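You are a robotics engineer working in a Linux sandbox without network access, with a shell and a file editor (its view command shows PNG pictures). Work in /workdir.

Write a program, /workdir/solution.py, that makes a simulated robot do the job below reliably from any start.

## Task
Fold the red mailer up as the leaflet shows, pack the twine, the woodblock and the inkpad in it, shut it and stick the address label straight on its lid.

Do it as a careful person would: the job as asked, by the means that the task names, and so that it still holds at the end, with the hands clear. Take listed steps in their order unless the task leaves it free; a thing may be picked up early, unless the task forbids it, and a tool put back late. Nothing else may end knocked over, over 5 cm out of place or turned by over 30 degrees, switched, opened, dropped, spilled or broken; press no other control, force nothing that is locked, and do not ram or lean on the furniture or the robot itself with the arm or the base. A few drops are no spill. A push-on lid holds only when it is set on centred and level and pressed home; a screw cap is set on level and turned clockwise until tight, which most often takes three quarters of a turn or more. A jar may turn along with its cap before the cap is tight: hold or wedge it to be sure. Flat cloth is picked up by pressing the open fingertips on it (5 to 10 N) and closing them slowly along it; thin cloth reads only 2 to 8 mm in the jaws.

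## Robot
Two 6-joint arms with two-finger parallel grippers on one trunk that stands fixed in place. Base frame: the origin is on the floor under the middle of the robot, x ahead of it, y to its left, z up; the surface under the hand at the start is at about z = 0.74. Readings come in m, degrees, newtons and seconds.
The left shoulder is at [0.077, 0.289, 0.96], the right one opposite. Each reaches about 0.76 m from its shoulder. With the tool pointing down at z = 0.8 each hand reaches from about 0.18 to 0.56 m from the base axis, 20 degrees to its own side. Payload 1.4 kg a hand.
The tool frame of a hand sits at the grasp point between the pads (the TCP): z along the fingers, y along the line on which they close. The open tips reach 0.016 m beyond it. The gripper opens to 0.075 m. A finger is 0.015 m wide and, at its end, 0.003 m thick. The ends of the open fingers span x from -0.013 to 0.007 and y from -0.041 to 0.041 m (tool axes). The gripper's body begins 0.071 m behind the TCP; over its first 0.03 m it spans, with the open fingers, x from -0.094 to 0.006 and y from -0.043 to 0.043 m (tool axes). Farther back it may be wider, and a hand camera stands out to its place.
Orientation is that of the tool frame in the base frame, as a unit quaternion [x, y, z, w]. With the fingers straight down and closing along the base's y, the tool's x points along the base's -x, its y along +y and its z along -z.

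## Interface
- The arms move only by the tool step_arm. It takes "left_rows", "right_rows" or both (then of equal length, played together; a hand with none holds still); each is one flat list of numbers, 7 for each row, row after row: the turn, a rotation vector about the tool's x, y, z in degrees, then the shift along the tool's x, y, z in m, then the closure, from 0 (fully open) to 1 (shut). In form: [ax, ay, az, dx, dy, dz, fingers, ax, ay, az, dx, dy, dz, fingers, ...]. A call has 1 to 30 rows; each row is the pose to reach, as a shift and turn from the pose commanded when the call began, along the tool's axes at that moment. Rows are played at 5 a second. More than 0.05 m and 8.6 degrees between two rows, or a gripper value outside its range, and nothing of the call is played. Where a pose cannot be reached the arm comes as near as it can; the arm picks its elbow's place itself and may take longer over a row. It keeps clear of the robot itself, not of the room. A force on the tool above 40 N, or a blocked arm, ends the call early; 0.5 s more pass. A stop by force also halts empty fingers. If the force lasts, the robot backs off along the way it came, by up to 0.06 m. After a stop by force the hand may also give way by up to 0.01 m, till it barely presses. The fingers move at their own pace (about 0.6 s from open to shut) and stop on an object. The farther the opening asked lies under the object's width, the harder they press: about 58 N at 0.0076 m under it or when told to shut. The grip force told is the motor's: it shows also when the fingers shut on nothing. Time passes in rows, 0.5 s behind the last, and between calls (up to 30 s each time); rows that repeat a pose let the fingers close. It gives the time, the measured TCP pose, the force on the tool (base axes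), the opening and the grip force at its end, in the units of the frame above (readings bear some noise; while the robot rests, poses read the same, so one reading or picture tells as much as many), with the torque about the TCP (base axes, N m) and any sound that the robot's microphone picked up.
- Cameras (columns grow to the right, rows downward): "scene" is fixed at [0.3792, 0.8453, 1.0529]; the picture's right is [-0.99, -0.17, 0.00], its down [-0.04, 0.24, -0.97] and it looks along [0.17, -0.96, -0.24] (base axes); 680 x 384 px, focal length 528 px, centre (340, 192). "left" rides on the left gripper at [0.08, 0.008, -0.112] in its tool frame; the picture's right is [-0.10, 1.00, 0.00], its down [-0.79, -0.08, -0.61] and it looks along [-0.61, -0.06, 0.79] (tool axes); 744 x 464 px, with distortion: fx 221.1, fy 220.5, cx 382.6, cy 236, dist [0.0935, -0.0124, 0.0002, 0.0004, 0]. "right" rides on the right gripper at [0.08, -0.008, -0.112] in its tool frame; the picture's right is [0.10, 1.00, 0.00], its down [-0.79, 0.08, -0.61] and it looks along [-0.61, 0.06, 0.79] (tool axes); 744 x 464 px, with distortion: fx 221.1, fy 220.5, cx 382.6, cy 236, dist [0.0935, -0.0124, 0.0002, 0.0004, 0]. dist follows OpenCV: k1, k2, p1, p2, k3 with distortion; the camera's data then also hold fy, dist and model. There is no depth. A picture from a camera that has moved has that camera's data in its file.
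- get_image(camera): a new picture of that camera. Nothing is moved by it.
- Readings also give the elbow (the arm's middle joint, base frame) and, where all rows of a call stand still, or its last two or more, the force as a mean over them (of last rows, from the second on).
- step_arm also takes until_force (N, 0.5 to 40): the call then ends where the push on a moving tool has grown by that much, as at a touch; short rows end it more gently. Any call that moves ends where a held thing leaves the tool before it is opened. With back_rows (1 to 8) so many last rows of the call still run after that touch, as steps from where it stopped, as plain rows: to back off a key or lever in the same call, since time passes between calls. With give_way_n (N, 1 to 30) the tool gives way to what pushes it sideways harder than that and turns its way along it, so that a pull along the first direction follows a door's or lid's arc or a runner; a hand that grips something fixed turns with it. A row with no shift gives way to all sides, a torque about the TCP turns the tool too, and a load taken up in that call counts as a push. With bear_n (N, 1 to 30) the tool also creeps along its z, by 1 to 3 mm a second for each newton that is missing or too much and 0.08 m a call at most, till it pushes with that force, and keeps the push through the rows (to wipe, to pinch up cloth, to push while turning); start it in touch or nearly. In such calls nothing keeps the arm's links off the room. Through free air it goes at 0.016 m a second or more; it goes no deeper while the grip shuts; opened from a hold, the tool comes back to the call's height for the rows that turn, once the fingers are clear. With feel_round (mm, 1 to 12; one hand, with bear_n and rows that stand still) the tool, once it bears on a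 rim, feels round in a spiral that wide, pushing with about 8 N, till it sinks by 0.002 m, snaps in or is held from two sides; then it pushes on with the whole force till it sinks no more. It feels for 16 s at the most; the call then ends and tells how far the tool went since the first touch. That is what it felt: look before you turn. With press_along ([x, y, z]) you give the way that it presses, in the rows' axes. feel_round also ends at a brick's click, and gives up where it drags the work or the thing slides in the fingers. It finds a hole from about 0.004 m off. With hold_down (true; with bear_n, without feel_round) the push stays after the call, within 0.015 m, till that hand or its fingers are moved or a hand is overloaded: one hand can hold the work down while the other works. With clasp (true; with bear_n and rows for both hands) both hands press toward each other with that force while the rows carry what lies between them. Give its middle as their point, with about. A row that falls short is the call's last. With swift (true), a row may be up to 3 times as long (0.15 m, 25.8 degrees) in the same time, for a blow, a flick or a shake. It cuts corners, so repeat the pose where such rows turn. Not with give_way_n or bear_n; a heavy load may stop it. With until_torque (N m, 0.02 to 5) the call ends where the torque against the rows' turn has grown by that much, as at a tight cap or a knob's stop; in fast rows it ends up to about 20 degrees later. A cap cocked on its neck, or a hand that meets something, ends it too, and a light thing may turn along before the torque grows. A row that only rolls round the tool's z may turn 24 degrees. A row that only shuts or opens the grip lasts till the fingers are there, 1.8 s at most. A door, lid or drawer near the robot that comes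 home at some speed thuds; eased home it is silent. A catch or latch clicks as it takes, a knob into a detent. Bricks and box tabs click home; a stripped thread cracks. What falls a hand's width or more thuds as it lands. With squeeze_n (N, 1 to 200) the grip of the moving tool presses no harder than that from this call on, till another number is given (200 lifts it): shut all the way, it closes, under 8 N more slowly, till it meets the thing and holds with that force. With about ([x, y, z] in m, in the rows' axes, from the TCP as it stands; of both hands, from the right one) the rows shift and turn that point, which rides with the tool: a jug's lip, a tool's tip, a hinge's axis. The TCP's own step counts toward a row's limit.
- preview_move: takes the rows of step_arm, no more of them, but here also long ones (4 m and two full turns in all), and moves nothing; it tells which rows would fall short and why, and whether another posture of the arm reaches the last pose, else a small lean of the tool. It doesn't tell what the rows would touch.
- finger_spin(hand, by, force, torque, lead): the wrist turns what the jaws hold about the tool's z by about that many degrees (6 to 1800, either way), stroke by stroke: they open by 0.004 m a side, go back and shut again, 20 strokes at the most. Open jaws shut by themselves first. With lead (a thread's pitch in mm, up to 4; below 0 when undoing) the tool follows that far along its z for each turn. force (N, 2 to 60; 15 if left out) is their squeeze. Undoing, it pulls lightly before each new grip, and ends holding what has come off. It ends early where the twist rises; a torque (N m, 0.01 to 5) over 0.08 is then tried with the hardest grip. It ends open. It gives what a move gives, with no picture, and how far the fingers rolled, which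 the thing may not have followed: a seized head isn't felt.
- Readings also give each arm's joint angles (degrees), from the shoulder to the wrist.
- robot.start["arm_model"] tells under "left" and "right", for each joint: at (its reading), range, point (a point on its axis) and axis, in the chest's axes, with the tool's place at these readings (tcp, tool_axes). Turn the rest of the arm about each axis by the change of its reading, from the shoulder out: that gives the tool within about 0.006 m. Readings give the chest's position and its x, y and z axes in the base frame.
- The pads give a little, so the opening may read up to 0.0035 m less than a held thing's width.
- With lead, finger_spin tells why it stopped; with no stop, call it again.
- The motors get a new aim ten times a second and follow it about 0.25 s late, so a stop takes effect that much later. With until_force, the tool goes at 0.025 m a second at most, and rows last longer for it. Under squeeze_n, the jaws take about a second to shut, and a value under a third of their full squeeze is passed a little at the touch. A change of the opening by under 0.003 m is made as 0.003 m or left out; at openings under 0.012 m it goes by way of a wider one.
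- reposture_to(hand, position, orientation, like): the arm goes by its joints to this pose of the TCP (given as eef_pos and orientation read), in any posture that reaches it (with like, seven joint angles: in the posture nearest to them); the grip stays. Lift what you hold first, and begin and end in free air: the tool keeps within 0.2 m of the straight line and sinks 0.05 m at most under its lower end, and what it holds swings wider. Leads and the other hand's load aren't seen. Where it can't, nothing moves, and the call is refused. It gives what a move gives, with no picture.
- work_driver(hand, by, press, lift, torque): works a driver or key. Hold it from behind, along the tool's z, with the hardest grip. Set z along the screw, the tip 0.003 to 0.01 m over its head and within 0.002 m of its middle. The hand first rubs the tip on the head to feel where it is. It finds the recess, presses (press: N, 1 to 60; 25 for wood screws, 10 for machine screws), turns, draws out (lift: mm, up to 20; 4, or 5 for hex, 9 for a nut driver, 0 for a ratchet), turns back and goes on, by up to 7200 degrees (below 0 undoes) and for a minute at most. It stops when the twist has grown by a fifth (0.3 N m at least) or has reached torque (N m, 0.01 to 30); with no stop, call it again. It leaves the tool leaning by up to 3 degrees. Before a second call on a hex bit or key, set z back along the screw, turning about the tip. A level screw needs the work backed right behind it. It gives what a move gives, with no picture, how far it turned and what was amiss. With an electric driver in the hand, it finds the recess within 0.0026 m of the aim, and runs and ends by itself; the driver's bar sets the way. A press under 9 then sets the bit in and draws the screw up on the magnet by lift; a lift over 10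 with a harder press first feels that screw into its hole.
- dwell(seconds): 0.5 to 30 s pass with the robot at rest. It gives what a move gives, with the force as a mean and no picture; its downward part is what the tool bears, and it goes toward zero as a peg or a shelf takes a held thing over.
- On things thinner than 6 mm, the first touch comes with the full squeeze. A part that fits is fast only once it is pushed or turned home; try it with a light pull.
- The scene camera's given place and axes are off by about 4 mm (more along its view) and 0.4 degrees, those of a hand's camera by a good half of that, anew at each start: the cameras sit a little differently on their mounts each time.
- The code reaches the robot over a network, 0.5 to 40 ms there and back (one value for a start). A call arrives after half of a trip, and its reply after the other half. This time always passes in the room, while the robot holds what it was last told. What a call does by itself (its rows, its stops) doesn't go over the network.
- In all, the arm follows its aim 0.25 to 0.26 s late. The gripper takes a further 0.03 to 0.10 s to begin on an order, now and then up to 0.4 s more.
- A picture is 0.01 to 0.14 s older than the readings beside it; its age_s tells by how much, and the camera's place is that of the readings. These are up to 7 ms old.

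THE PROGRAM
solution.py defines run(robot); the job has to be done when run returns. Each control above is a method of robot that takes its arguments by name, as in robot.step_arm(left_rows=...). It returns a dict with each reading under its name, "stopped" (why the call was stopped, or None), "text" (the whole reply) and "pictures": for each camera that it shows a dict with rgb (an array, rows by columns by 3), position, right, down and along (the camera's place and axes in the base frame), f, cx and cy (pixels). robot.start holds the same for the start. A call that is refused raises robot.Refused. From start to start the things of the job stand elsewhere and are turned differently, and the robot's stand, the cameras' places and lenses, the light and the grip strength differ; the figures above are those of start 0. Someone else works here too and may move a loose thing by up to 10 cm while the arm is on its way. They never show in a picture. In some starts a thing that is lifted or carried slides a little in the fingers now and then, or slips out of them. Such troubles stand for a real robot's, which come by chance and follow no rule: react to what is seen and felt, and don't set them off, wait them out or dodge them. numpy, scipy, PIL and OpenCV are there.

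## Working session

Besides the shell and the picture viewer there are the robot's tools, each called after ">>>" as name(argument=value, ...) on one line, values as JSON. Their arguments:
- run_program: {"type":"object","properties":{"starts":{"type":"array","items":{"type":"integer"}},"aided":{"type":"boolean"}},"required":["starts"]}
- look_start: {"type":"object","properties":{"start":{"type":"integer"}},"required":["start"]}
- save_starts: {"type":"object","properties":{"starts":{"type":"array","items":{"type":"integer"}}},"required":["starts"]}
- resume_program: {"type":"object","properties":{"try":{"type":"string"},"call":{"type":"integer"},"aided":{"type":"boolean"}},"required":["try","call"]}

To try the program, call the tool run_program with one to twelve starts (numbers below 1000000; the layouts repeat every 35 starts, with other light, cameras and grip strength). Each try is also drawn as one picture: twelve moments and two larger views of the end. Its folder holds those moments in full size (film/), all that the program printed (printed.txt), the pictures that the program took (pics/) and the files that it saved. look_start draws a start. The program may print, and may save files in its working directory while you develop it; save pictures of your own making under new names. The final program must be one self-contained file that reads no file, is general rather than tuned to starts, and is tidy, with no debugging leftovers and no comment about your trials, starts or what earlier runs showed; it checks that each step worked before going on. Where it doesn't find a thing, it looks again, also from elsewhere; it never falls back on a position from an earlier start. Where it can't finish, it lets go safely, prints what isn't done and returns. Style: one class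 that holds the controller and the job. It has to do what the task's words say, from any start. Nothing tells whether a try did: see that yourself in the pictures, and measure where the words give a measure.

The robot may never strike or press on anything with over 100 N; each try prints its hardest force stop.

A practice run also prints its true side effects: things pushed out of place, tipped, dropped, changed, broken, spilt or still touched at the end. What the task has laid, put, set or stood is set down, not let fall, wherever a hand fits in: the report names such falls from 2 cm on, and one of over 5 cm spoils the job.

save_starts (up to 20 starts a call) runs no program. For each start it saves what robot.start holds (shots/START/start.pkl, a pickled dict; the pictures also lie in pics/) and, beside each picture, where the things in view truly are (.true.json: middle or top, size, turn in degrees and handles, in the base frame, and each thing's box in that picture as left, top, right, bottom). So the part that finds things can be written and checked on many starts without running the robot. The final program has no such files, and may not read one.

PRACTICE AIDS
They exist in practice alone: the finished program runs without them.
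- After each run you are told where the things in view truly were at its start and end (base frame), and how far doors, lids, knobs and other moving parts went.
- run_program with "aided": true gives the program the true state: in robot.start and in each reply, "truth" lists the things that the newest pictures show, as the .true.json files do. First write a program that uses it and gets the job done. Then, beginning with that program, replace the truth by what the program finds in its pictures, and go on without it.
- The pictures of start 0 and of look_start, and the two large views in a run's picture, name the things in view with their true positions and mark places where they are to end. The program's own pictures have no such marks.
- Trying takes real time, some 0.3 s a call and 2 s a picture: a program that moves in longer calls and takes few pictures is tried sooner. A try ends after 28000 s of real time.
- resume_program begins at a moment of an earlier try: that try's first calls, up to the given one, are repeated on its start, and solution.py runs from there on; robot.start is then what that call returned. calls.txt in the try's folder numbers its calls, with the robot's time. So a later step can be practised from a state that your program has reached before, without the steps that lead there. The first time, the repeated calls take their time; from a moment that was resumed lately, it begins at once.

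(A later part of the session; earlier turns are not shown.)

```bash
cd /workdir && cat src/25_goods* && cat exp/to9.py && cat build.py
```

```text
    # ------------------------------------------------------------------ handling the goods

    def hold(self, place, turn, lean):
        """The fingertip pose that holds one of the goods at a place."""
        return placed(place, self.level(place) + 0.01) @ pose(R=hand_axes(turn, lean)) @ pose([0.002, 0, 0.005])

    def best_hold(self, name, place, lean, turns, spare):
        """The room that the best way to hold a thing at a place leaves, and its turn."""
        hand, gap, tips = self.porter[name], GOODS[name][0] + spare, [self.hold(place, turn, lean) for turn in turns]
        room = np.minimum(self.ease(hand, tips, gap, (name, "table", *self.flat_panels())),
                          self.ease(hand, [raised(tip, 0.04) for tip in tips], gap, (name, "table")))
        return room.max(), turns[room.argmax()]

    def best_transfer(self, name, goal, headings):
        """The room that the best way to take a thing to a place leaves, with its turn, lean and last heading."""
        ways = []
        for lean in (20, 14, 26, 6, 34, -5, 45, 52):
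            first, turn = self.best_hold(name, self.things[name], lean, GOODS[name][1], self.spare(name))
            last, heading = self.best_hold(name, goal, lean, headings, 0.007)
            ways.append((min(first, 0.012) + min(last, 0.012) - 0.005 * (lean > 40), first, turn, lean, heading))
        return max(ways, key=lambda way: way[0])[1:]

    def spare(self, name):
        """How much wider than a thing the fingers open to pick it up."""
        return 0.012 if self.in_mailer(self.things[name]) else 0.026

    def last_look(self, name):
        """Correct a thing's place by a picture from just above it. Returns whether it still lies there."""
        if self.in_mailer(self.things[name]):
            return True
        likeness, place = self.spot(self.view(self.porter[name]), name, self.things[name], 0.03)
        change = wrap(place[2] - self.things[name][2], GOODS[name][1][1]) * (name != "twine")
        if likeness < 0.5 or abs(change) > 25 or norm((place - self.things[name])[:2]) > 0.014:
            return False
        self.things[name] = np.array([*place[:2], self.things[name][2] + change])
        return True

    def drag(self, name, toward):
        """Close the fingers anyhow on a thing that cannot be gripped squarely, and slide it toward a spot."""
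        hand, place = self.porter[name], self.things[name].copy()
        gap = min(GOODS[name][0] + 1.5 * self.spare(name), OPEN)
        way = np.array([*(toward[:2] - place[:2]), 0])
        way *= min(1, 0.08 / norm(way))
        out = unit(place[:2] - arm_base(hand)[:2])
        grips = np.array(list(product((0, 0.006, 0.012), place[2] + np.arange(0, 360, 15),
                                      (-28, -15, 5, 20, 35, 44, 51, 56))))
        tips = [pose([*place[:2] - short * out + 0.00017 * lean * cos_sin(heading), self.level(place) + 0.0065],
                     hand_axes(heading, lean)) for short, heading, lean in grips]
        ease = np.array([self.ease(hand, [pose(shift) @ tip for tip in tips], gap, (name, "table", *self.flat_panels()))
                         for shift in (0 * UP, 0.025 * UP, way / 2, way / 2 + 0.05 * UP, way, way + 0.05 * UP)])
        halfway, all_the_way = ease[:4].min(0).clip(None, 0.015), ease.min(0) > 0.008
        best = np.argmax(halfway + 0.004 * all_the_way - 0.5 * grips[:, 0] - 0.00003 * np.abs(grips[:, 2] - 15))
        tip, way = tips[best], way if all_the_way[best] or norm(way) < 0.04 else way / 2
        self.note('drag', name, grips[best] * [1000, 1, 1], 1000 * ease[:, best])  # dev
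        self.go(hand, raised(tip, 0.025), gap)
        self.last_look(name)
        tip = pose([*(self.things[name] - place)[:2], 0]) @ tip
        self.move(hand, raised(tip, 0.025), raised(tip, 0.004), speed=0.1)
        self.settle(hand, tip)
        self.fingers(hand, 0.02)
        self.say('drag grip', hands=[hand])  # dev
        self.note('   tip', 1000 * (self.tip(hand)[:3, 3] - [*self.things[name][:2], TABLE]), 100 * tip[:3, 2], 100 * tip[:3, 1])  # dev
        self.move(hand, pose(way) @ raised(self.aim(hand), 0.003), speed=0.08)
        self.move(hand, (None, gap), None, raised(self.aim(hand), 0.05), speed=0.12)
        self.things[name][:2] += way[:2]

    def pick_up(self, name, turn, lean):
        """Grip a thing, after a last look from just above it, and lift it. Returns whether it is in the hand."""
        hand, width = self.porter[name], GOODS[name][0]
        self.go(hand, raised(self.hold(self.things[name], turn, lean), 0.05), width + self.spare(name))
        if not self.last_look(name):
            return False
        tip = self.hold(self.things[name], turn, lean)
        if not self.move(hand, raised(tip, 0.025), raised(tip, 0.004), speed=0.1):
            return False
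        self.settle(hand, tip)
        self.fingers(hand, width - 0.011)
        self.say('gripped', hands=[hand])  # dev
        self.move(hand, raised(tip, 0.035), speed=0.1, carrying=True)
        self.say('lifted', hands=[hand])  # dev
        return self.holds(name)

    def holds(self, name):
        hand = self.porter[name]
        return abs(self.now[f"{hand}_finger_gap"] - GOODS[name][0]) < 0.008 and self.now[f"{hand}_grip_force"] > 8

    def put_down(self, name, tip):
        """Lower a thing to a pose and let go of it. Returns whether it was held all the way."""
        hand = self.porter[name]
        for height in (0.024, 0.008):
            if self.move(hand, self.ahead(hand, raised(tip, height)), speed=0.08, carrying=True) and height > 0.02:
                self.settle(hand, raised(tip, height))
        self.move(hand, self.ahead(hand, raised(tip, -0.002)), speed=0.04)
        held = self.holds(name)
        self.say('down', hands=[hand])  # dev
        self.move(hand, (None, GOODS[name][0] + 0.007), None, raised(self.aim(hand), 0.06), speed=0.12)
        return held

    def transfer(self, name, turn, lean, goal):
        """Take a thing to a new place. goal: gives the fingertips' pose there from the present estimate."""
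        height = 0.07 if self.seated and not self.in_mailer(self.things[name]) else 0.035
        hand, held = self.porter[name], self.pick_up(name, turn, lean)
        if held:
            way = self.route(hand, raised(goal(), height), GOODS[name][0], but=[name], load=(-0.012, 0.028))
            held = self.move(hand, *way, speed=0.2, carrying=True) or self.holds(name)
        if held:
            if self.seated:
                self.recheck(mm=2)
            self.move(hand, raised(goal(), height), carrying=True)
            held = self.put_down(name, goal())
        else:
            self.say('lost', hands=[hand])  # dev
            self.let_go(hand, GOODS[name][0] + 0.012, 0.02)
        self.things[name][:2] = self.tip(hand)[:2, 3]
        return held

    def handy_spot(self, name, room, hands):
        """The best spot for a thing within the reach of some hands, and the room there."""
        for other in GOODS:
            if other != name:
                room = np.minimum(room, norm(MAP[..., :2] - self.things[other][:2], axis=-1) - 0.035)
        reach = np.max([norm((MAP - arm_base(hand))[..., :2], axis=-1) for hand in hands], axis=0)
        margins = [self.map["edge"] - 0.03, self.map["low"] - 0.08, MAP[..., 0] - 0.26, 0.66 - reach,
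                   norm(MAP - feeder_block(self.things["label"])[0][:3, 3], axis=-1) - 0.17,
                   *(SIDE[hand] * MAP[..., 1] + 0.16 for hand in hands)]
        room = np.where(np.min(margins, axis=0) > 0, room, -1)
        merit = (room.clip(None, 0.052) - 0.03 * norm(MAP[..., :2] - self.things[name][:2], axis=-1)
                 - 0.15 * (np.abs(reach - 0.38) - 0.1).clip(0))
        best = np.unravel_index(merit.argmax(), merit.shape)
        return MAP[best], room[best]

    def set_aside(self, name, room, *others):
        """Move a thing to a spot that is handy, also for other hands.

        room: for each cell of the map, how far it is from where the thing must not be."""
        hand = self.porter[name]
        self.park(OTHER[hand])
        for _ in range(7):
            self.locate(name)
            goal = (*self.handy_spot(name, room, (hand, *others))[0][:2], 0)
            ease, turn, lean, heading = self.best_transfer(name, goal, range(-90, 91, 30))
            self.note('aside', name, np.array(goal) * 1000, 'room %.3f ease %.3f' % (map_value(room, goal), ease), turn, lean, heading)  # dev
            if ease < 0.004:
                self.drag(name, np.array([0.4, 0.22 * SIDE[hand]]))
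            elif self.transfer(name, turn, lean, lambda: self.hold(goal, heading, lean)):
                self.things[name][2] = heading - turn
                return
        raise Trouble(f"the {name} could not be moved")

    def pack(self, name):
        """Set a thing down in its slot, and see that it lies clear of the flaps that come down with the lid."""
        def slot():
            return place_of(self.box() @ pose(np.divide([*GOODS[name][2], 0], 1000)))

        def bring_near():
            beside = apply(inv(self.box()), MAP)
            self.set_aside(name, np.maximum(np.abs(beside[..., 0]) - 0.13, -beside[..., 1] - 0.1), LEFT)
            self.porter[name] = LEFT

        if self.porter[name] == RIGHT:
            bring_near()
        self.park(RIGHT)
        set_down = False
        for attempt in range(8):
            self.locate(name)
            self.recheck()
            ease, turn, lean, _ = self.best_transfer(name, slot(), [90])
            self.note('pack', name, 'ease %.3f' % ease, turn, lean)  # dev
            clear_of_flaps = self.in_mailer(self.things[name], np.array([0.072, 0.055]) - GOODS[name][0] / 2)
            if clear_of_flaps and (set_down or ease < 0 or attempt > 4):
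                return
            set_down = False
            if ease > (0 if self.in_mailer(self.things[name]) else 0.004):
                set_down = self.transfer(name, turn, lean, lambda: self.hold(slot(), 90, lean))
            elif self.in_mailer(self.things[name]):
                self.drag(name, slot())
            else:
                bring_near()
        raise Trouble(f"the {name} could not be packed")
def experiment(j):
    j.chain(9)
#!/usr/bin/env python3
"""build.py exp/x.py [checkpoint.pkl ...]  -> dev solution.py ;  build.py final -> final solution.py"""
import sys,glob,pickle,base64,os,zlib
final=sys.argv[1]=='final'
fs=[f for f in sorted(glob.glob('/workdir/src/*.py')) if not os.path.basename(f).startswith('8' if final else '9')]
s=''.join(open(f).read() for f in fs)
if final: s=''.join(l for l in s.splitlines(True) if not l.rstrip().endswith('# dev'))
else:
    cks=[pickle.load(open(f,'rb')) for f in sys.argv[2:]]
    s+='\nSAVED=%r\n'%base64.b64encode(zlib.compress(pickle.dumps(cks)))+open(sys.argv[1]).read()
    for f,(t,_) in zip(sys.argv[2:],cks):
        L=[l.split() for l in open(os.path.dirname(f)+'/calls.txt')]
        print('resume',os.path.dirname(f),[l[0] for l in L if len(l)>3 and l[3]=='dwell' and abs(float(l[1])-t)<.16])
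compile(s,'s','exec'); open('/workdir/solution.py','w').write(s)
```

```bash
cd /workdir && ls runs/101_start403 runs/101_start403/pics && cat runs/101_start403/printed.txt && cat runs/101_start403/calls.txt | cut -c1-150 | tail -70; cat src/80_dev*; cat src/70_work*
```

```text
runs/101_start403:
calls.txt
film
film.png
pics
printed.txt
solution.py

runs/101_start403/pics:
000_left.json
000_left.png
000_right.json
000_right.png
000_scene.json
000_scene.png
004_left.json
004_left.png
005_right.json
005_right.png
006_scene.json
006_scene.png
008_left.json
008_left.png
011_left.json
011_left.png
013_left.json
013_left.png
015_left.json
015_left.png
018_left.json
018_left.png
020_left.json
020_left.png
023_left.json
023_left.png
025_left.json
025_left.png
029_right.json
029_right.png
031_right.json
031_right.png
034_right.json
034_right.png
036_right.json
036_right.png
038_right.json
038_right.png
041_right.json
041_right.png
043_right.json
043_right.png
046_right.json
046_right.png
051_left.json
051_left.png
054_left.json
054_left.png
058_left.json
058_left.png
061_left.json
061_left.png
063_left.json
063_left.png
066_left.json
066_left.png
068_left.json
068_left.png
071_left.json
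071_left.png
073_left.json
073_left.png
Stopped, as the twine is not to be seen. Not done: lay the blank ready, raise the front wall, raise the back wall, square both walls, fold the right side, fold the left side, pack the twine, pack the woodblock, pack the inkpad, fold the wings, shut the lid, stick the label on.
1 4.2 s step_arm
2 8.2 s step_arm
3 8.2 s get_image
4 8.3 s get_image
5 8.4 s get_image
6 11.8 s step_arm
7 11.8 s get_image
8 13.8 s step_arm
9 13.8 s get_image
10 15.7 s step_arm
11 15.8 s get_image
12 17.9 s step_arm
13 17.9 s get_image
14 20.1 s step_arm
15 20.1 s get_image
16 22.2 s step_arm
17 22.3 s get_image
18 25.6 s step_arm
19 25.6 s get_image
20 29.4 s step_arm
21 29.4 s get_image
22 35.5 s step_arm
23 37.2 s step_arm
24 37.2 s get_image
25 39.2 s step_arm
26 39.2 s get_image
27 41.2 s step_arm
28 41.3 s get_image
29 43.5 s step_arm
30 43.5 s get_image
31 45.6 s step_arm
32 45.7 s get_image
33 47.9 s step_arm
34 47.9 s get_image
35 51.3 s step_arm
36 51.3 s get_image
37 55.1 s step_arm
38 55.1 s get_image
39 60.0 s step_arm
40 69.4 s step_arm
41 72.6 s step_arm
42 72.7 s get_image
43 77.0 s step_arm
44 77.0 s get_image
45 79.6 s step_arm
46 82.2 s step_arm
47 82.2 s get_image
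48 87.4 s step_arm
49 87.4 s get_image
50 91.7 s step_arm
51 91.8 s get_image
52 96.4 s step_arm
53 96.4 s get_image
54 100.9 s step_arm
55 101.0 s get_image
56 107.0 s step_arm
57 107.1 s get_image
58 111.8 s step_arm
59 111.8 s get_image
60 114.8 s step_arm
61 118.6 s step_arm
62 119.9 s step_arm
63 120.9 s step_arm
import pickle, base64, time, traceback, sys, io, zlib
np.set_printoptions(precision=0, suppress=True, linewidth=220, formatter={'float':lambda v:'%.0f'%v})
TRUE_NAME={'front':'front wall','back':'back wall','lid':'lid','tuck':'tuck flap'}
for _s in ('left','right'):
    TRUE_NAME.update({f'{_s} {a}':f'{_s} {b}' for a,b in {'front ear':'front ear','back ear':'back ear','outer':'outer wall','top':'wall top','inner':'inner wall','wing':'lid wing'}.items()})
SHORT={n:(n if ' ' not in n else n[0].upper()+n.split(' ',1)[1].replace('front ear','fe').replace('back ear','be')) for n in TRUE_NAME}
def draw_model(view, frames, sc=1):
    im=np.ascontiguousarray(view['rgb'].clip(0,255).astype(np.uint8)[:,:,::-1])
    if sc!=1: im=cv2.resize(im,None,fx=sc,fy=sc,interpolation=cv2.INTER_CUBIC)
    P=np.array([apply(frames[n],p) for n,p in zip(EDGE_PANEL,EDGE_POINT)])
    vis=first_hit(frames,view['pose'][:3,3],P)[1]>0.97
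    for u in project(view,P[vis]):
        if np.isfinite(u).all() and abs(u).max()<3000: cv2.circle(im,tuple((((u+.5)*sc-.5)*16).astype(int)),12,(255,255,0),-1,cv2.LINE_AA,4)
    return im
def where(n=2): return '<'.join(f.name for f in traceback.extract_stack()[::-1] if f.name not in ('where','move','play','step_arm','call','look','recheck','<lambda>','fingers','go','legs','<dictcomp>'))[:22]
class Tap:
    def __init__(s,robot,j): s.r=robot; s.j=j; s.start=robot.start; s.Refused=robot.Refused
    def __getattr__(s,name):
        def call(**k):
            o=getattr(s.r,name)(**k); j=s.j
            if name!='get_image': j.T={}
            for t in o.get('truth',[]):
                old=j.TT.get(t['name']); w=[f.name for f in traceback.extract_stack()]
                if old and 'centre' in t and t['name'] in('red mailer',) and norm(np.subtract(t['centre'],old['centre']))>.006 and {'go','pack'}&set(w): print('   BUMP[%.0f]'%j.now['time_s'],1000*np.subtract(t['centre'],old['centre']),'go' in w,where())
            j.T.update({t['name']:t for t in o.get('truth',[])}); j.TT.update(j.T)
            if name!='get_image':
                extra=[l for l in o['text'].split('\n') if not l.startswith(('left_','right_','chest','time_s')) and 'joints allow' not in l and 'so far' not in l and 'mean' not in l]
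                if extra: print('   !![%.0f]'%o['time_s'],' / '.join(extra).replace('the commanded pose is now the measured one','').replace('approached as far as the arm can','').replace('(the readings are from after the stop)','')[:200],where())
            return o
        return call
class Dev(Job):
    warn=False; n=0; stage=0; lastb=None
    def true_angles(self): return {n:self.T['red mailer '+t]['now'] for n,t in TRUE_NAME.items() if 'red mailer '+t in self.T}
    def note(self,*a): print('[%.0f]'%self.now['time_s'],*a)
    def seen(self,name,like,place):
        t=self.TT.get('address label' if name=='label' else name)
        e='' if not t else 'err %s %.0f z%.0f tilt%s'%(1000*(place[:2]-t['centre'][:2]),wrap(place[2]-t['yaw'],{'twine':1,'inkpad':90,'woodblock':180}.get(name,360)),1000*t['centre'][2],t['tilt'])
        self.note(' seen',name,'%.2f'%like,1000*place[:2],e)
    def view(self,camera,picture=None):
        v=super().view(camera,picture); self.n+=1; v['n']=self.n
        VIEWS.append({k:a for k,a in v.items() if k not in('rgb','straight','robot')}|{'jpg':cv2.imencode('.jpg',v['rgb'][:,:,::-1].clip(0,255).astype(np.uint8),[1,95])[1],'t':self.now['time_s'],'T':dict(self.T)})
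        return v
    def look(self,*c,scan=()):
        x0,c0=self.x.copy(),self.cov.copy()
        V=super().look(*c,scan=scan); m=self.T.get('red mailer'); A=self.true_angles(); e=self.angles()
        LOOKS.append(dict(n=[v['n'] for v in V],x0=x0,cov0=c0,x=self.x.copy(),scan=scan,T=dict(self.T),t=self.now['time_s'],where=where()))
        d=m and (place_of(self.box())-[*m['centre'][:2],m['yaw']])*[1000,1000,1]
        bad=' '.join('%s %.0f/%.0f'%(SHORT[n],e[n],a) for n,a in A.items() if abs(e[n]-a)>8 and 'top' not in n and 'inner' not in n or n in [s[0] for s in scan])
        if bad or m and (max(abs(d[:2]))>7 or abs(wrap(d[2]))>2): self.note(' look#%d'%V[0]['n'],where(),'err',d,bad)
        return V
    def show_map(self,V):
        O=np.array([sample(v['rgb'],project(v,MAP)) for v in V]); M=self.map
        im=np.take_along_axis(O,((O[...,0]-O[...,2])/(O.sum(-1)+30)*O[...,0]+.05*O[...,0]).argmax(0)[None,...,None],0)[0].clip(0,255).astype(np.uint8)[:,:,::-1].copy()
        im[abs(M['edge'])<.003]=255,0,0; im[abs(M['low']-.005)<.003]=0,160,0; im[abs(M['tall']+.005)<.003]=255,0,255
        cv2.imwrite('map.jpg',im.transpose(1,0,2)[::-1,::-1])
    def say(self,tag,hands=()):
        ang=self.true_angles(); m=self.T.get('red mailer')
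        new={n:a for n,a in ang.items() if abs(a-SHOWN.get(n,0))>1.4}; SHOWN.update(new)
        hs=''.join(' |%s %s F%s g%.1f/%.0f'%(h[0],1000*(inv(self.box())@self.tip(h))[:3,3],np.array(self.now[h+'_contact_force'])@self.box()[:3,:3],1000*self.now[h+'_finger_gap'],self.now[h+'_grip_force']) for h in hands)
        b=m and np.array([1000*m['centre'][0],1000*m['centre'][1],m['yaw'],m['tilt']]); nb=m and (self.lastb is None or abs(b-self.lastb).max()>2.5)
        if nb: self.lastb=b
        self.note(tag+':',' '.join('%s %.0f'%(SHORT[n],a) for n,a in new.items()),'|box %s'%b if nb else '',hs)
    def legs(self,h,st,sp):
        T=[x[0] if isinstance(x,tuple) else x for x in st]; T=[arm_angles(h,self.as_read(h,t)) for t in T if t is not None]
        if T and min(e[1] for e in T)<1: self.note('REACH',h,*min(T,key=lambda e:e[1]),where())
        return super().legs(h,st,sp)
    def save(self,tag):
        d={k:v for k,v in self.__dict__.items() if k not in('robot','now')}
        self.now=self.robot.dwell(seconds=0.5)
        pickle.dump((self.now['time_s'],d),open(f'ck_{tag}.pkl','wb'))
    def load(self):
        t=self.now['time_s']; tt,d=min(pickle.loads(zlib.decompress(base64.b64decode(SAVED))),key=lambda e:abs(e[0]-t))
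        self.__dict__.update(d)
    def chain(self,stop=99):
        for i,(name,step) in enumerate(self.steps()):
            if self.stage<=i<stop:
                self.note('=====',i,name,'real %.0f'%(time.time()-T0)); step(); self.stage=i+1; self.save('%02d'%(i+1))
        if stop==99: self.clear_hands(); self.note('DONE')
def run(robot):
    global T0
    j=Dev(robot); T0=time.time(); j.robot=Tap(robot,j); j.T={t['name']:t for t in robot.start.get('truth',[])}; j.TT=dict(j.T)
    if robot.start['time_s']>0.5: j.load()
    try: experiment(j)
    except Exception as e: j.note('EXC',repr(e),[f'{f.name}: {f.line[:60]}' for f in traceback.extract_tb(e.__traceback__)[1:] if f.name not in ('move','play','rows_to','chain','<dictcomp>')][-3:])
    for c in (*HANDS,'scene'): cv2.imwrite(f'end_{c}.jpg',draw_model(j.view(c),panel_frames(j.box(),j.angles())))
    SHOWN.clear(); j.say('END real %.0f'%(time.time()-T0))
    m=j.TT.get('red mailer')
    if m: print('  rel',*['%s %s %.0f t%d'%(n[:3],1000*apply(inv(placed([*m['centre'][:2],m['yaw']])),j.TT[n]['centre']),wrap(j.TT[n]['yaw']-m['yaw']),j.TT[n]['tilt']) for n in (*GOODS,'address label') if n in j.TT])
    pickle.dump((VIEWS,LOOKS),open('looks.pkl','wb'))
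    sys.stdout=_out; open('log.txt','w').write(_log.getvalue())
SHOWN={};VIEWS=[];LOOKS=[]
_out=sys.stdout;_log=sys.stdout=io.StringIO()

    # ------------------------------------------------------------------ the job

    def steps(self):
        return [("find the things", self.survey),
                ("lay the blank ready", self.lay_ready),
                ("raise the front wall", self.raise_front),
                ("raise the back wall", self.raise_back),
                ("square both walls", self.square_walls),
                ("fold the right side", self.fold_right),
                ("fold the left side", self.fold_left),
                *[(f"pack the {name}", lambda name=name: self.pack(name)) for name in GOODS],
                ("fold the wings", self.fold_wings),
                ("shut the lid", self.tuck_in),
                ("stick the label on", self.stick_label)]

    def clear_hands(self):
        """Let go of everything and take both hands away."""
        for hand in HANDS:
            try:
                self.let_go(hand, max(self.now[f"{hand}_finger_gap"] + 0.01, 0.02), 0.03)
                self.park(hand)
            except (Trouble, self.robot.Refused) as trouble:
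                print(f"The {hand} hand stays where it is: {trouble}.")

    def work(self):
        """Do the steps in order, as far as they succeed."""
        steps = self.steps()
        for index, (_, step) in enumerate(steps):
            try:
                step()
            except (Trouble, self.robot.Refused, ValueError, cv2.error) as trouble:
                print(f"Stopped, as {trouble}. Not done: {', '.join(name for name, _ in steps[index:])}.")
                break
        self.clear_hands()
```

```bash
cd /workdir && python3 -c "
import cv2,numpy as np
fs=['051','054','058','061','063','066','068','071','073']
ims=[cv2.resize(cv2.imread(f'runs/101_start403/pics/{f}_left.png'),None,fx=.8,fy=.8) for f in fs]
for i,f in zip(ims,fs): cv2.putText(i,f,(10,30),0,1,(0,255,255),2)
cv2.imwrite('/tmp/o.jpg',np.vstack([np.hstack(ims[i:i+3]) for i in (0,3,6)]))
"; cat src/03_things*
```

```text
def oblong(width, depth, y=0.0):
    return (np.array([(-1, -1), (1, -1), (1, 1), (-1, 1)]) * [width / 2, depth / 2] + [0, y]) / 1000


def oval(width, depth, turn=0.0):
    return cos_sin(np.arange(0, 360, 20)).T * [width, depth] / 2000 @ rot("z", turn)[:2, :2].T


# What the things look like: height, colour around them, colour of their sides, and the shapes on top.
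WOOD, SLATE, RED = (215, 175, 128), (62, 65, 72), (130, 40, 35)
LABEL = [(oblong(60, 80), (242, 242, 242)), (oblong(42, 14, -25), (150, 150, 150))]
GLARE = oblong(30, 30), (205, 225, 215)
THINGS = {
    "twine": (0.018, WOOD, (140, 95, 25), [(oval(47, 47), (245, 230, 215)), (oval(8.5, 8.5), (70, 65, 60))]),
    "woodblock": (0.018, WOOD, (115, 82, 50), [(oblong(50, 36), (250, 222, 170)), (oval(40, 10, 22), (135, 148, 100))]),
    "inkpad": (0.018, WOOD, (50, 70, 55), [(oblong(33, 33), (75, 135, 105))]),
    "label": (FEEDER, SLATE, SLATE, [(oblong(80, 70, 40), SLATE), *LABEL]),
    "stuck label": (0.0, WOOD, WOOD, LABEL),
}

# The goods: width between the fingers, turns at which they can be gripped, slot in the mailer (mm).
GOODS = {
    "twine": (0.047, range(0, 360, 20), (19, 25)),
    "woodblock": (0.036, (0, 180), (-30, -3)),
    "inkpad": (0.034, (0, 90, 180, 270), (23, -22)),
}


def placed(place, z=TABLE):
    """The level frame at a place (x, y, yaw)."""
    return pose([place[0], place[1], z], rot("z", place[2]))


def place_of(T):
    return np.array([*T[:2, 3], np.degrees(np.arctan2(T[1, 0], T[0, 0]))])


def feeder_block(label):
    """The frame and half sizes of a block around the feeder that holds the label at a place."""
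    return placed(label, TABLE + FEEDER / 2) @ pose([0, 0.031, 0]), np.array([0.06, 0.072, FEEDER / 2])


def ground_grid(centre, half, step, z):
    """Points of a level square; columns run along x and rows along y."""
    run = np.arange(-round(half / step), round(half / step) + 1) * step
    x, y = np.meshgrid(centre[0] + run, centre[1] + run)
    return np.stack([x, y, np.full_like(x, z)], -1)


def paint(image, corners, colour):
    cv2.fillConvexPoly(image, cv2.convexHull((np.clip(corners, -3e4, 3e4) * 16).astype(np.int32)), colour, 8, 4)


def stencil(shapes, half, step, ground):
    """A small picture of convex shapes (outline, colour), laid out like a ground grid."""
    size = 2 * round(half / step) + 1
    image = np.full((4 * size, 4 * size, len(ground)), ground, np.float32)
    for outline, colour in shapes:
        paint(image, outline / step * 4 + 2 * size - 0.5, colour)
    return cv2.resize(image, (size, size), interpolation=cv2.INTER_AREA)


def disc(radius):
    return cv2.getStructuringElement(cv2.MORPH_ELLIPSE, (2 * round(radius) + 1,) * 2)


def blur(image, sigma):
    return cv2.GaussianBlur(image, (0, 0), sigma)


def yellowness(rgb):
    return (rgb[..., 1] - rgb[..., 2]) / (rgb[..., 1] + rgb[..., 2] + 12)


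def is_wood(rgb, darkest=95):
    return (np.abs(yellowness(rgb) - 0.19) < 0.115) & (np.abs(redness(rgb) - 0.1) < 0.1) & (rgb[..., 0] > darkest)


def is_paper(rgb):
    return (rgb.min(-1) > 120) & (rgb.min(-1) > 0.8 * rgb.max(-1))


def robot_mask(rgb):
    """1 on and around large dark grey patches, such as the arms."""
    grey = (rgb.max(-1) < 125) & (yellowness(rgb) < 0.08) & (redness(rgb) < 0.22)
    return cv2.dilate(cv2.erode(grey.astype(np.uint8), disc(2)), disc(7))


def card_evidence(rgb):
    """1 where the card shows, -1 where the table shows, about 0 where something else may hide the card."""
    return is_card(rgb).astype(np.float32) - np.maximum(is_wood(rgb, 25), (rgb[..., 1] > 120) * np.float32(0.3))


def straighten(view):
    """Evidence for the card's inner and its deeper red outer face, in small pictures without the lens's distortion,
    with their focal length and centre."""
    focal, centre = (350, (225, 128)) if view["camera"] == "scene" else (110, (160, 110))
    x, y = np.meshgrid(*(np.arange(-c, c + 1) / focal for c in centre))
    rgb = sample(view["rgb"], project(view, apply(view["pose"], np.stack([x, y, np.ones_like(x)], -1))))
    outside = is_card(rgb) * ((redness(rgb) - 0.475) * 10).clip(-0.5, 0.5)
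    return (card_evidence(rgb) - outside.clip(0), card_evidence(rgb) + outside.clip(None, 0)), focal, centre


def overlap(view, frames):
    """The card evidence of a picture, summed over the model's silhouette."""
    evidence, focal, centre = view["straight"]
    mask = np.zeros(evidence[0].shape, np.uint8)
    seen = {name: inv(view["pose"]) @ frame for name, frame in frames.items()}
    faces = [(PANELS[name][3] @ T[:3, :2].T + T[:3, 3], T[:3, 2] @ T[:3, 3] > 0) for name, T in seen.items()]
    for corners, outside in sorted(faces, key=lambda face: (face[1], -norm(face[0].mean(0)))):
        ahead = corners[:, 2] > 0.01
        if not ahead.all():
            cuts = [a + (b - a) * (0.01 - a[2]) / (b[2] - a[2]) for a in corners[ahead] for b in corners[~ahead]]
            corners = np.array([*corners[ahead], *cuts])
        if len(corners):
            paint(mask, corners[:, :2] / corners[:, 2:] * focal + centre, 1 + int(outside))
    return float(evidence[0][mask == 1].sum() + evidence[1][mask == 2].sum())


def card_to_wood(rgb):
    """A picture with the card in the table's colour, so that a thing looks the same on either."""
    return np.where(is_card(rgb)[..., None], (rgb[..., :1] * np.float32(WOOD) / 165).clip(0, 255), rgb)


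def tones(rgb):
    """Brightness and hue, such that exposure and colour cast only add a constant."""
    return np.log(rgb + 40) @ np.float32([[1 / 3, 2.5, 0], [1 / 3, -2.5, 1.5], [1 / 3, 0, -1.5]])


def match_thing(view, name, centre, half, step, yaws, level, boxed):
    """The best likeness (up to 1) of a thing in a picture within a square, and its place."""
    height, around, side, shapes = THINGS[name]
    eye, outline = view["pose"][:3, 3], shapes[0][0]
    foot = (eye[:2] - centre[:2]) * height / (eye[2] - level)
    rim = 0.01
    size = norm(outline, axis=1).max() + rim
    grid = ground_grid(centre, half + size, step, level + height)
    rgb = sample(view["rgb"], project(view, grid))
    rgb, around = (rgb, RED) if boxed else (card_to_wood(rgb), around)
    seen = tones(blur(rgb, 0.0015 / step))
    exposure = max(1, np.median(rgb[..., 2]) / around[2]) if around == WOOD else 1
    best, white = (-1.0, None), view["rgb"][::4, ::4].max((0, 1)).clip(220)
    for yaw, glare in product(yaws, ([], [GLARE]) if name == "inkpad" else ([],)):
        top = [(shape @ rot("z", yaw)[:2, :2].T, colour) for shape, colour in shapes + glare]
        body = np.r_[top[0][0], top[0][0] + foot]
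        cover = stencil([(body, 1)], size, step, (0,))
        light = exposure * (1 - 0.6 * (name in GOODS) * blur(cover, 0.006 / step) * (1 - cover))
        model = stencil([(body, side)] + top, size, step, around) * light[..., None]
        model = tones(blur(np.minimum(model, white), 0.0015 / step))
        mask = cv2.dilate(stencil([(shape, 1) for shape, _ in top], size, step, (0,)).round(), disc(rim / step))
        mean, square = (cv2.filter2D(image, -1, mask / mask.sum()) for image in (seen, (seen ** 2).sum(-1)))
        model = (model - model[mask > 0].mean(0)) * mask[..., None]
        shared = sum(cv2.filter2D(seen[..., k], -1, model[..., k] / mask.sum()) for k in range(3))
        edge = slice(len(mask) // 2, -(len(mask) // 2))
        likeness = (2 * shared / (square - (mean ** 2).sum(-1) + (model ** 2).sum() / mask.sum()))[edge, edge]
        spot = np.unravel_index(likeness.argmax(), likeness.shape)
        if likeness[spot] > best[0]:
            best = float(likeness[spot]), np.array([*grid[edge, edge][spot][:2], yaw])
    return best


def find_thing(view, name, centre, half, level=TABLE, boxed=False):
    """Search a picture for a thing, coarsely and then finely. Gives the likeness and the place."""
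    yaws, step = {"twine": ([0], 0.003), "woodblock": (range(0, 180, 20), 0.0025),
                  "inkpad": (range(0, 90, 15), 0.003)}.get(name, (range(0, 360, 15), 0.006))
    _, place = match_thing(view, name, centre, half, step, yaws, level, boxed)
    for turns, half, step in (((-12, -8, -4, 0, 4, 8, 12), 2 * step, step / 2), ((-2, -1, 0, 1, 2), step, step / 4)):
        turns = place[2] + np.array(turns if len(yaws) > 1 else yaws)
        likeness, place = match_thing(view, name, place, half, step, turns, level, boxed)
    return likeness, place


def find_blank(views):
    """The flat blank's place, and the share of its area that speaks for it."""
    step, reach = 0.006, 0.31
    grid = ground_grid((0.45, 0.0), 0.6, step, TABLE + CARD)
    evidence = np.mean([card_evidence(sample(view["rgb"], project(view, grid))) for view in views], 0)
    best = -1.0, None
    for yaw in range(-180, 180, 5):
        turn = rot("z", yaw)[:2, :2]
        card = stencil([(panel[3] @ turn.T, 1) for panel in PANELS.values()], reach, step, (0,))
        share = cv2.filter2D(evidence, -1, (2 * card - cv2.dilate(card, disc(5))) / card.sum(), borderType=0)
        spot = np.unravel_index(share.argmax(), share.shape)
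        if share[spot] > best[0]:
            best = float(share[spot]), np.array([*grid[spot][:2], yaw])
    return best
```

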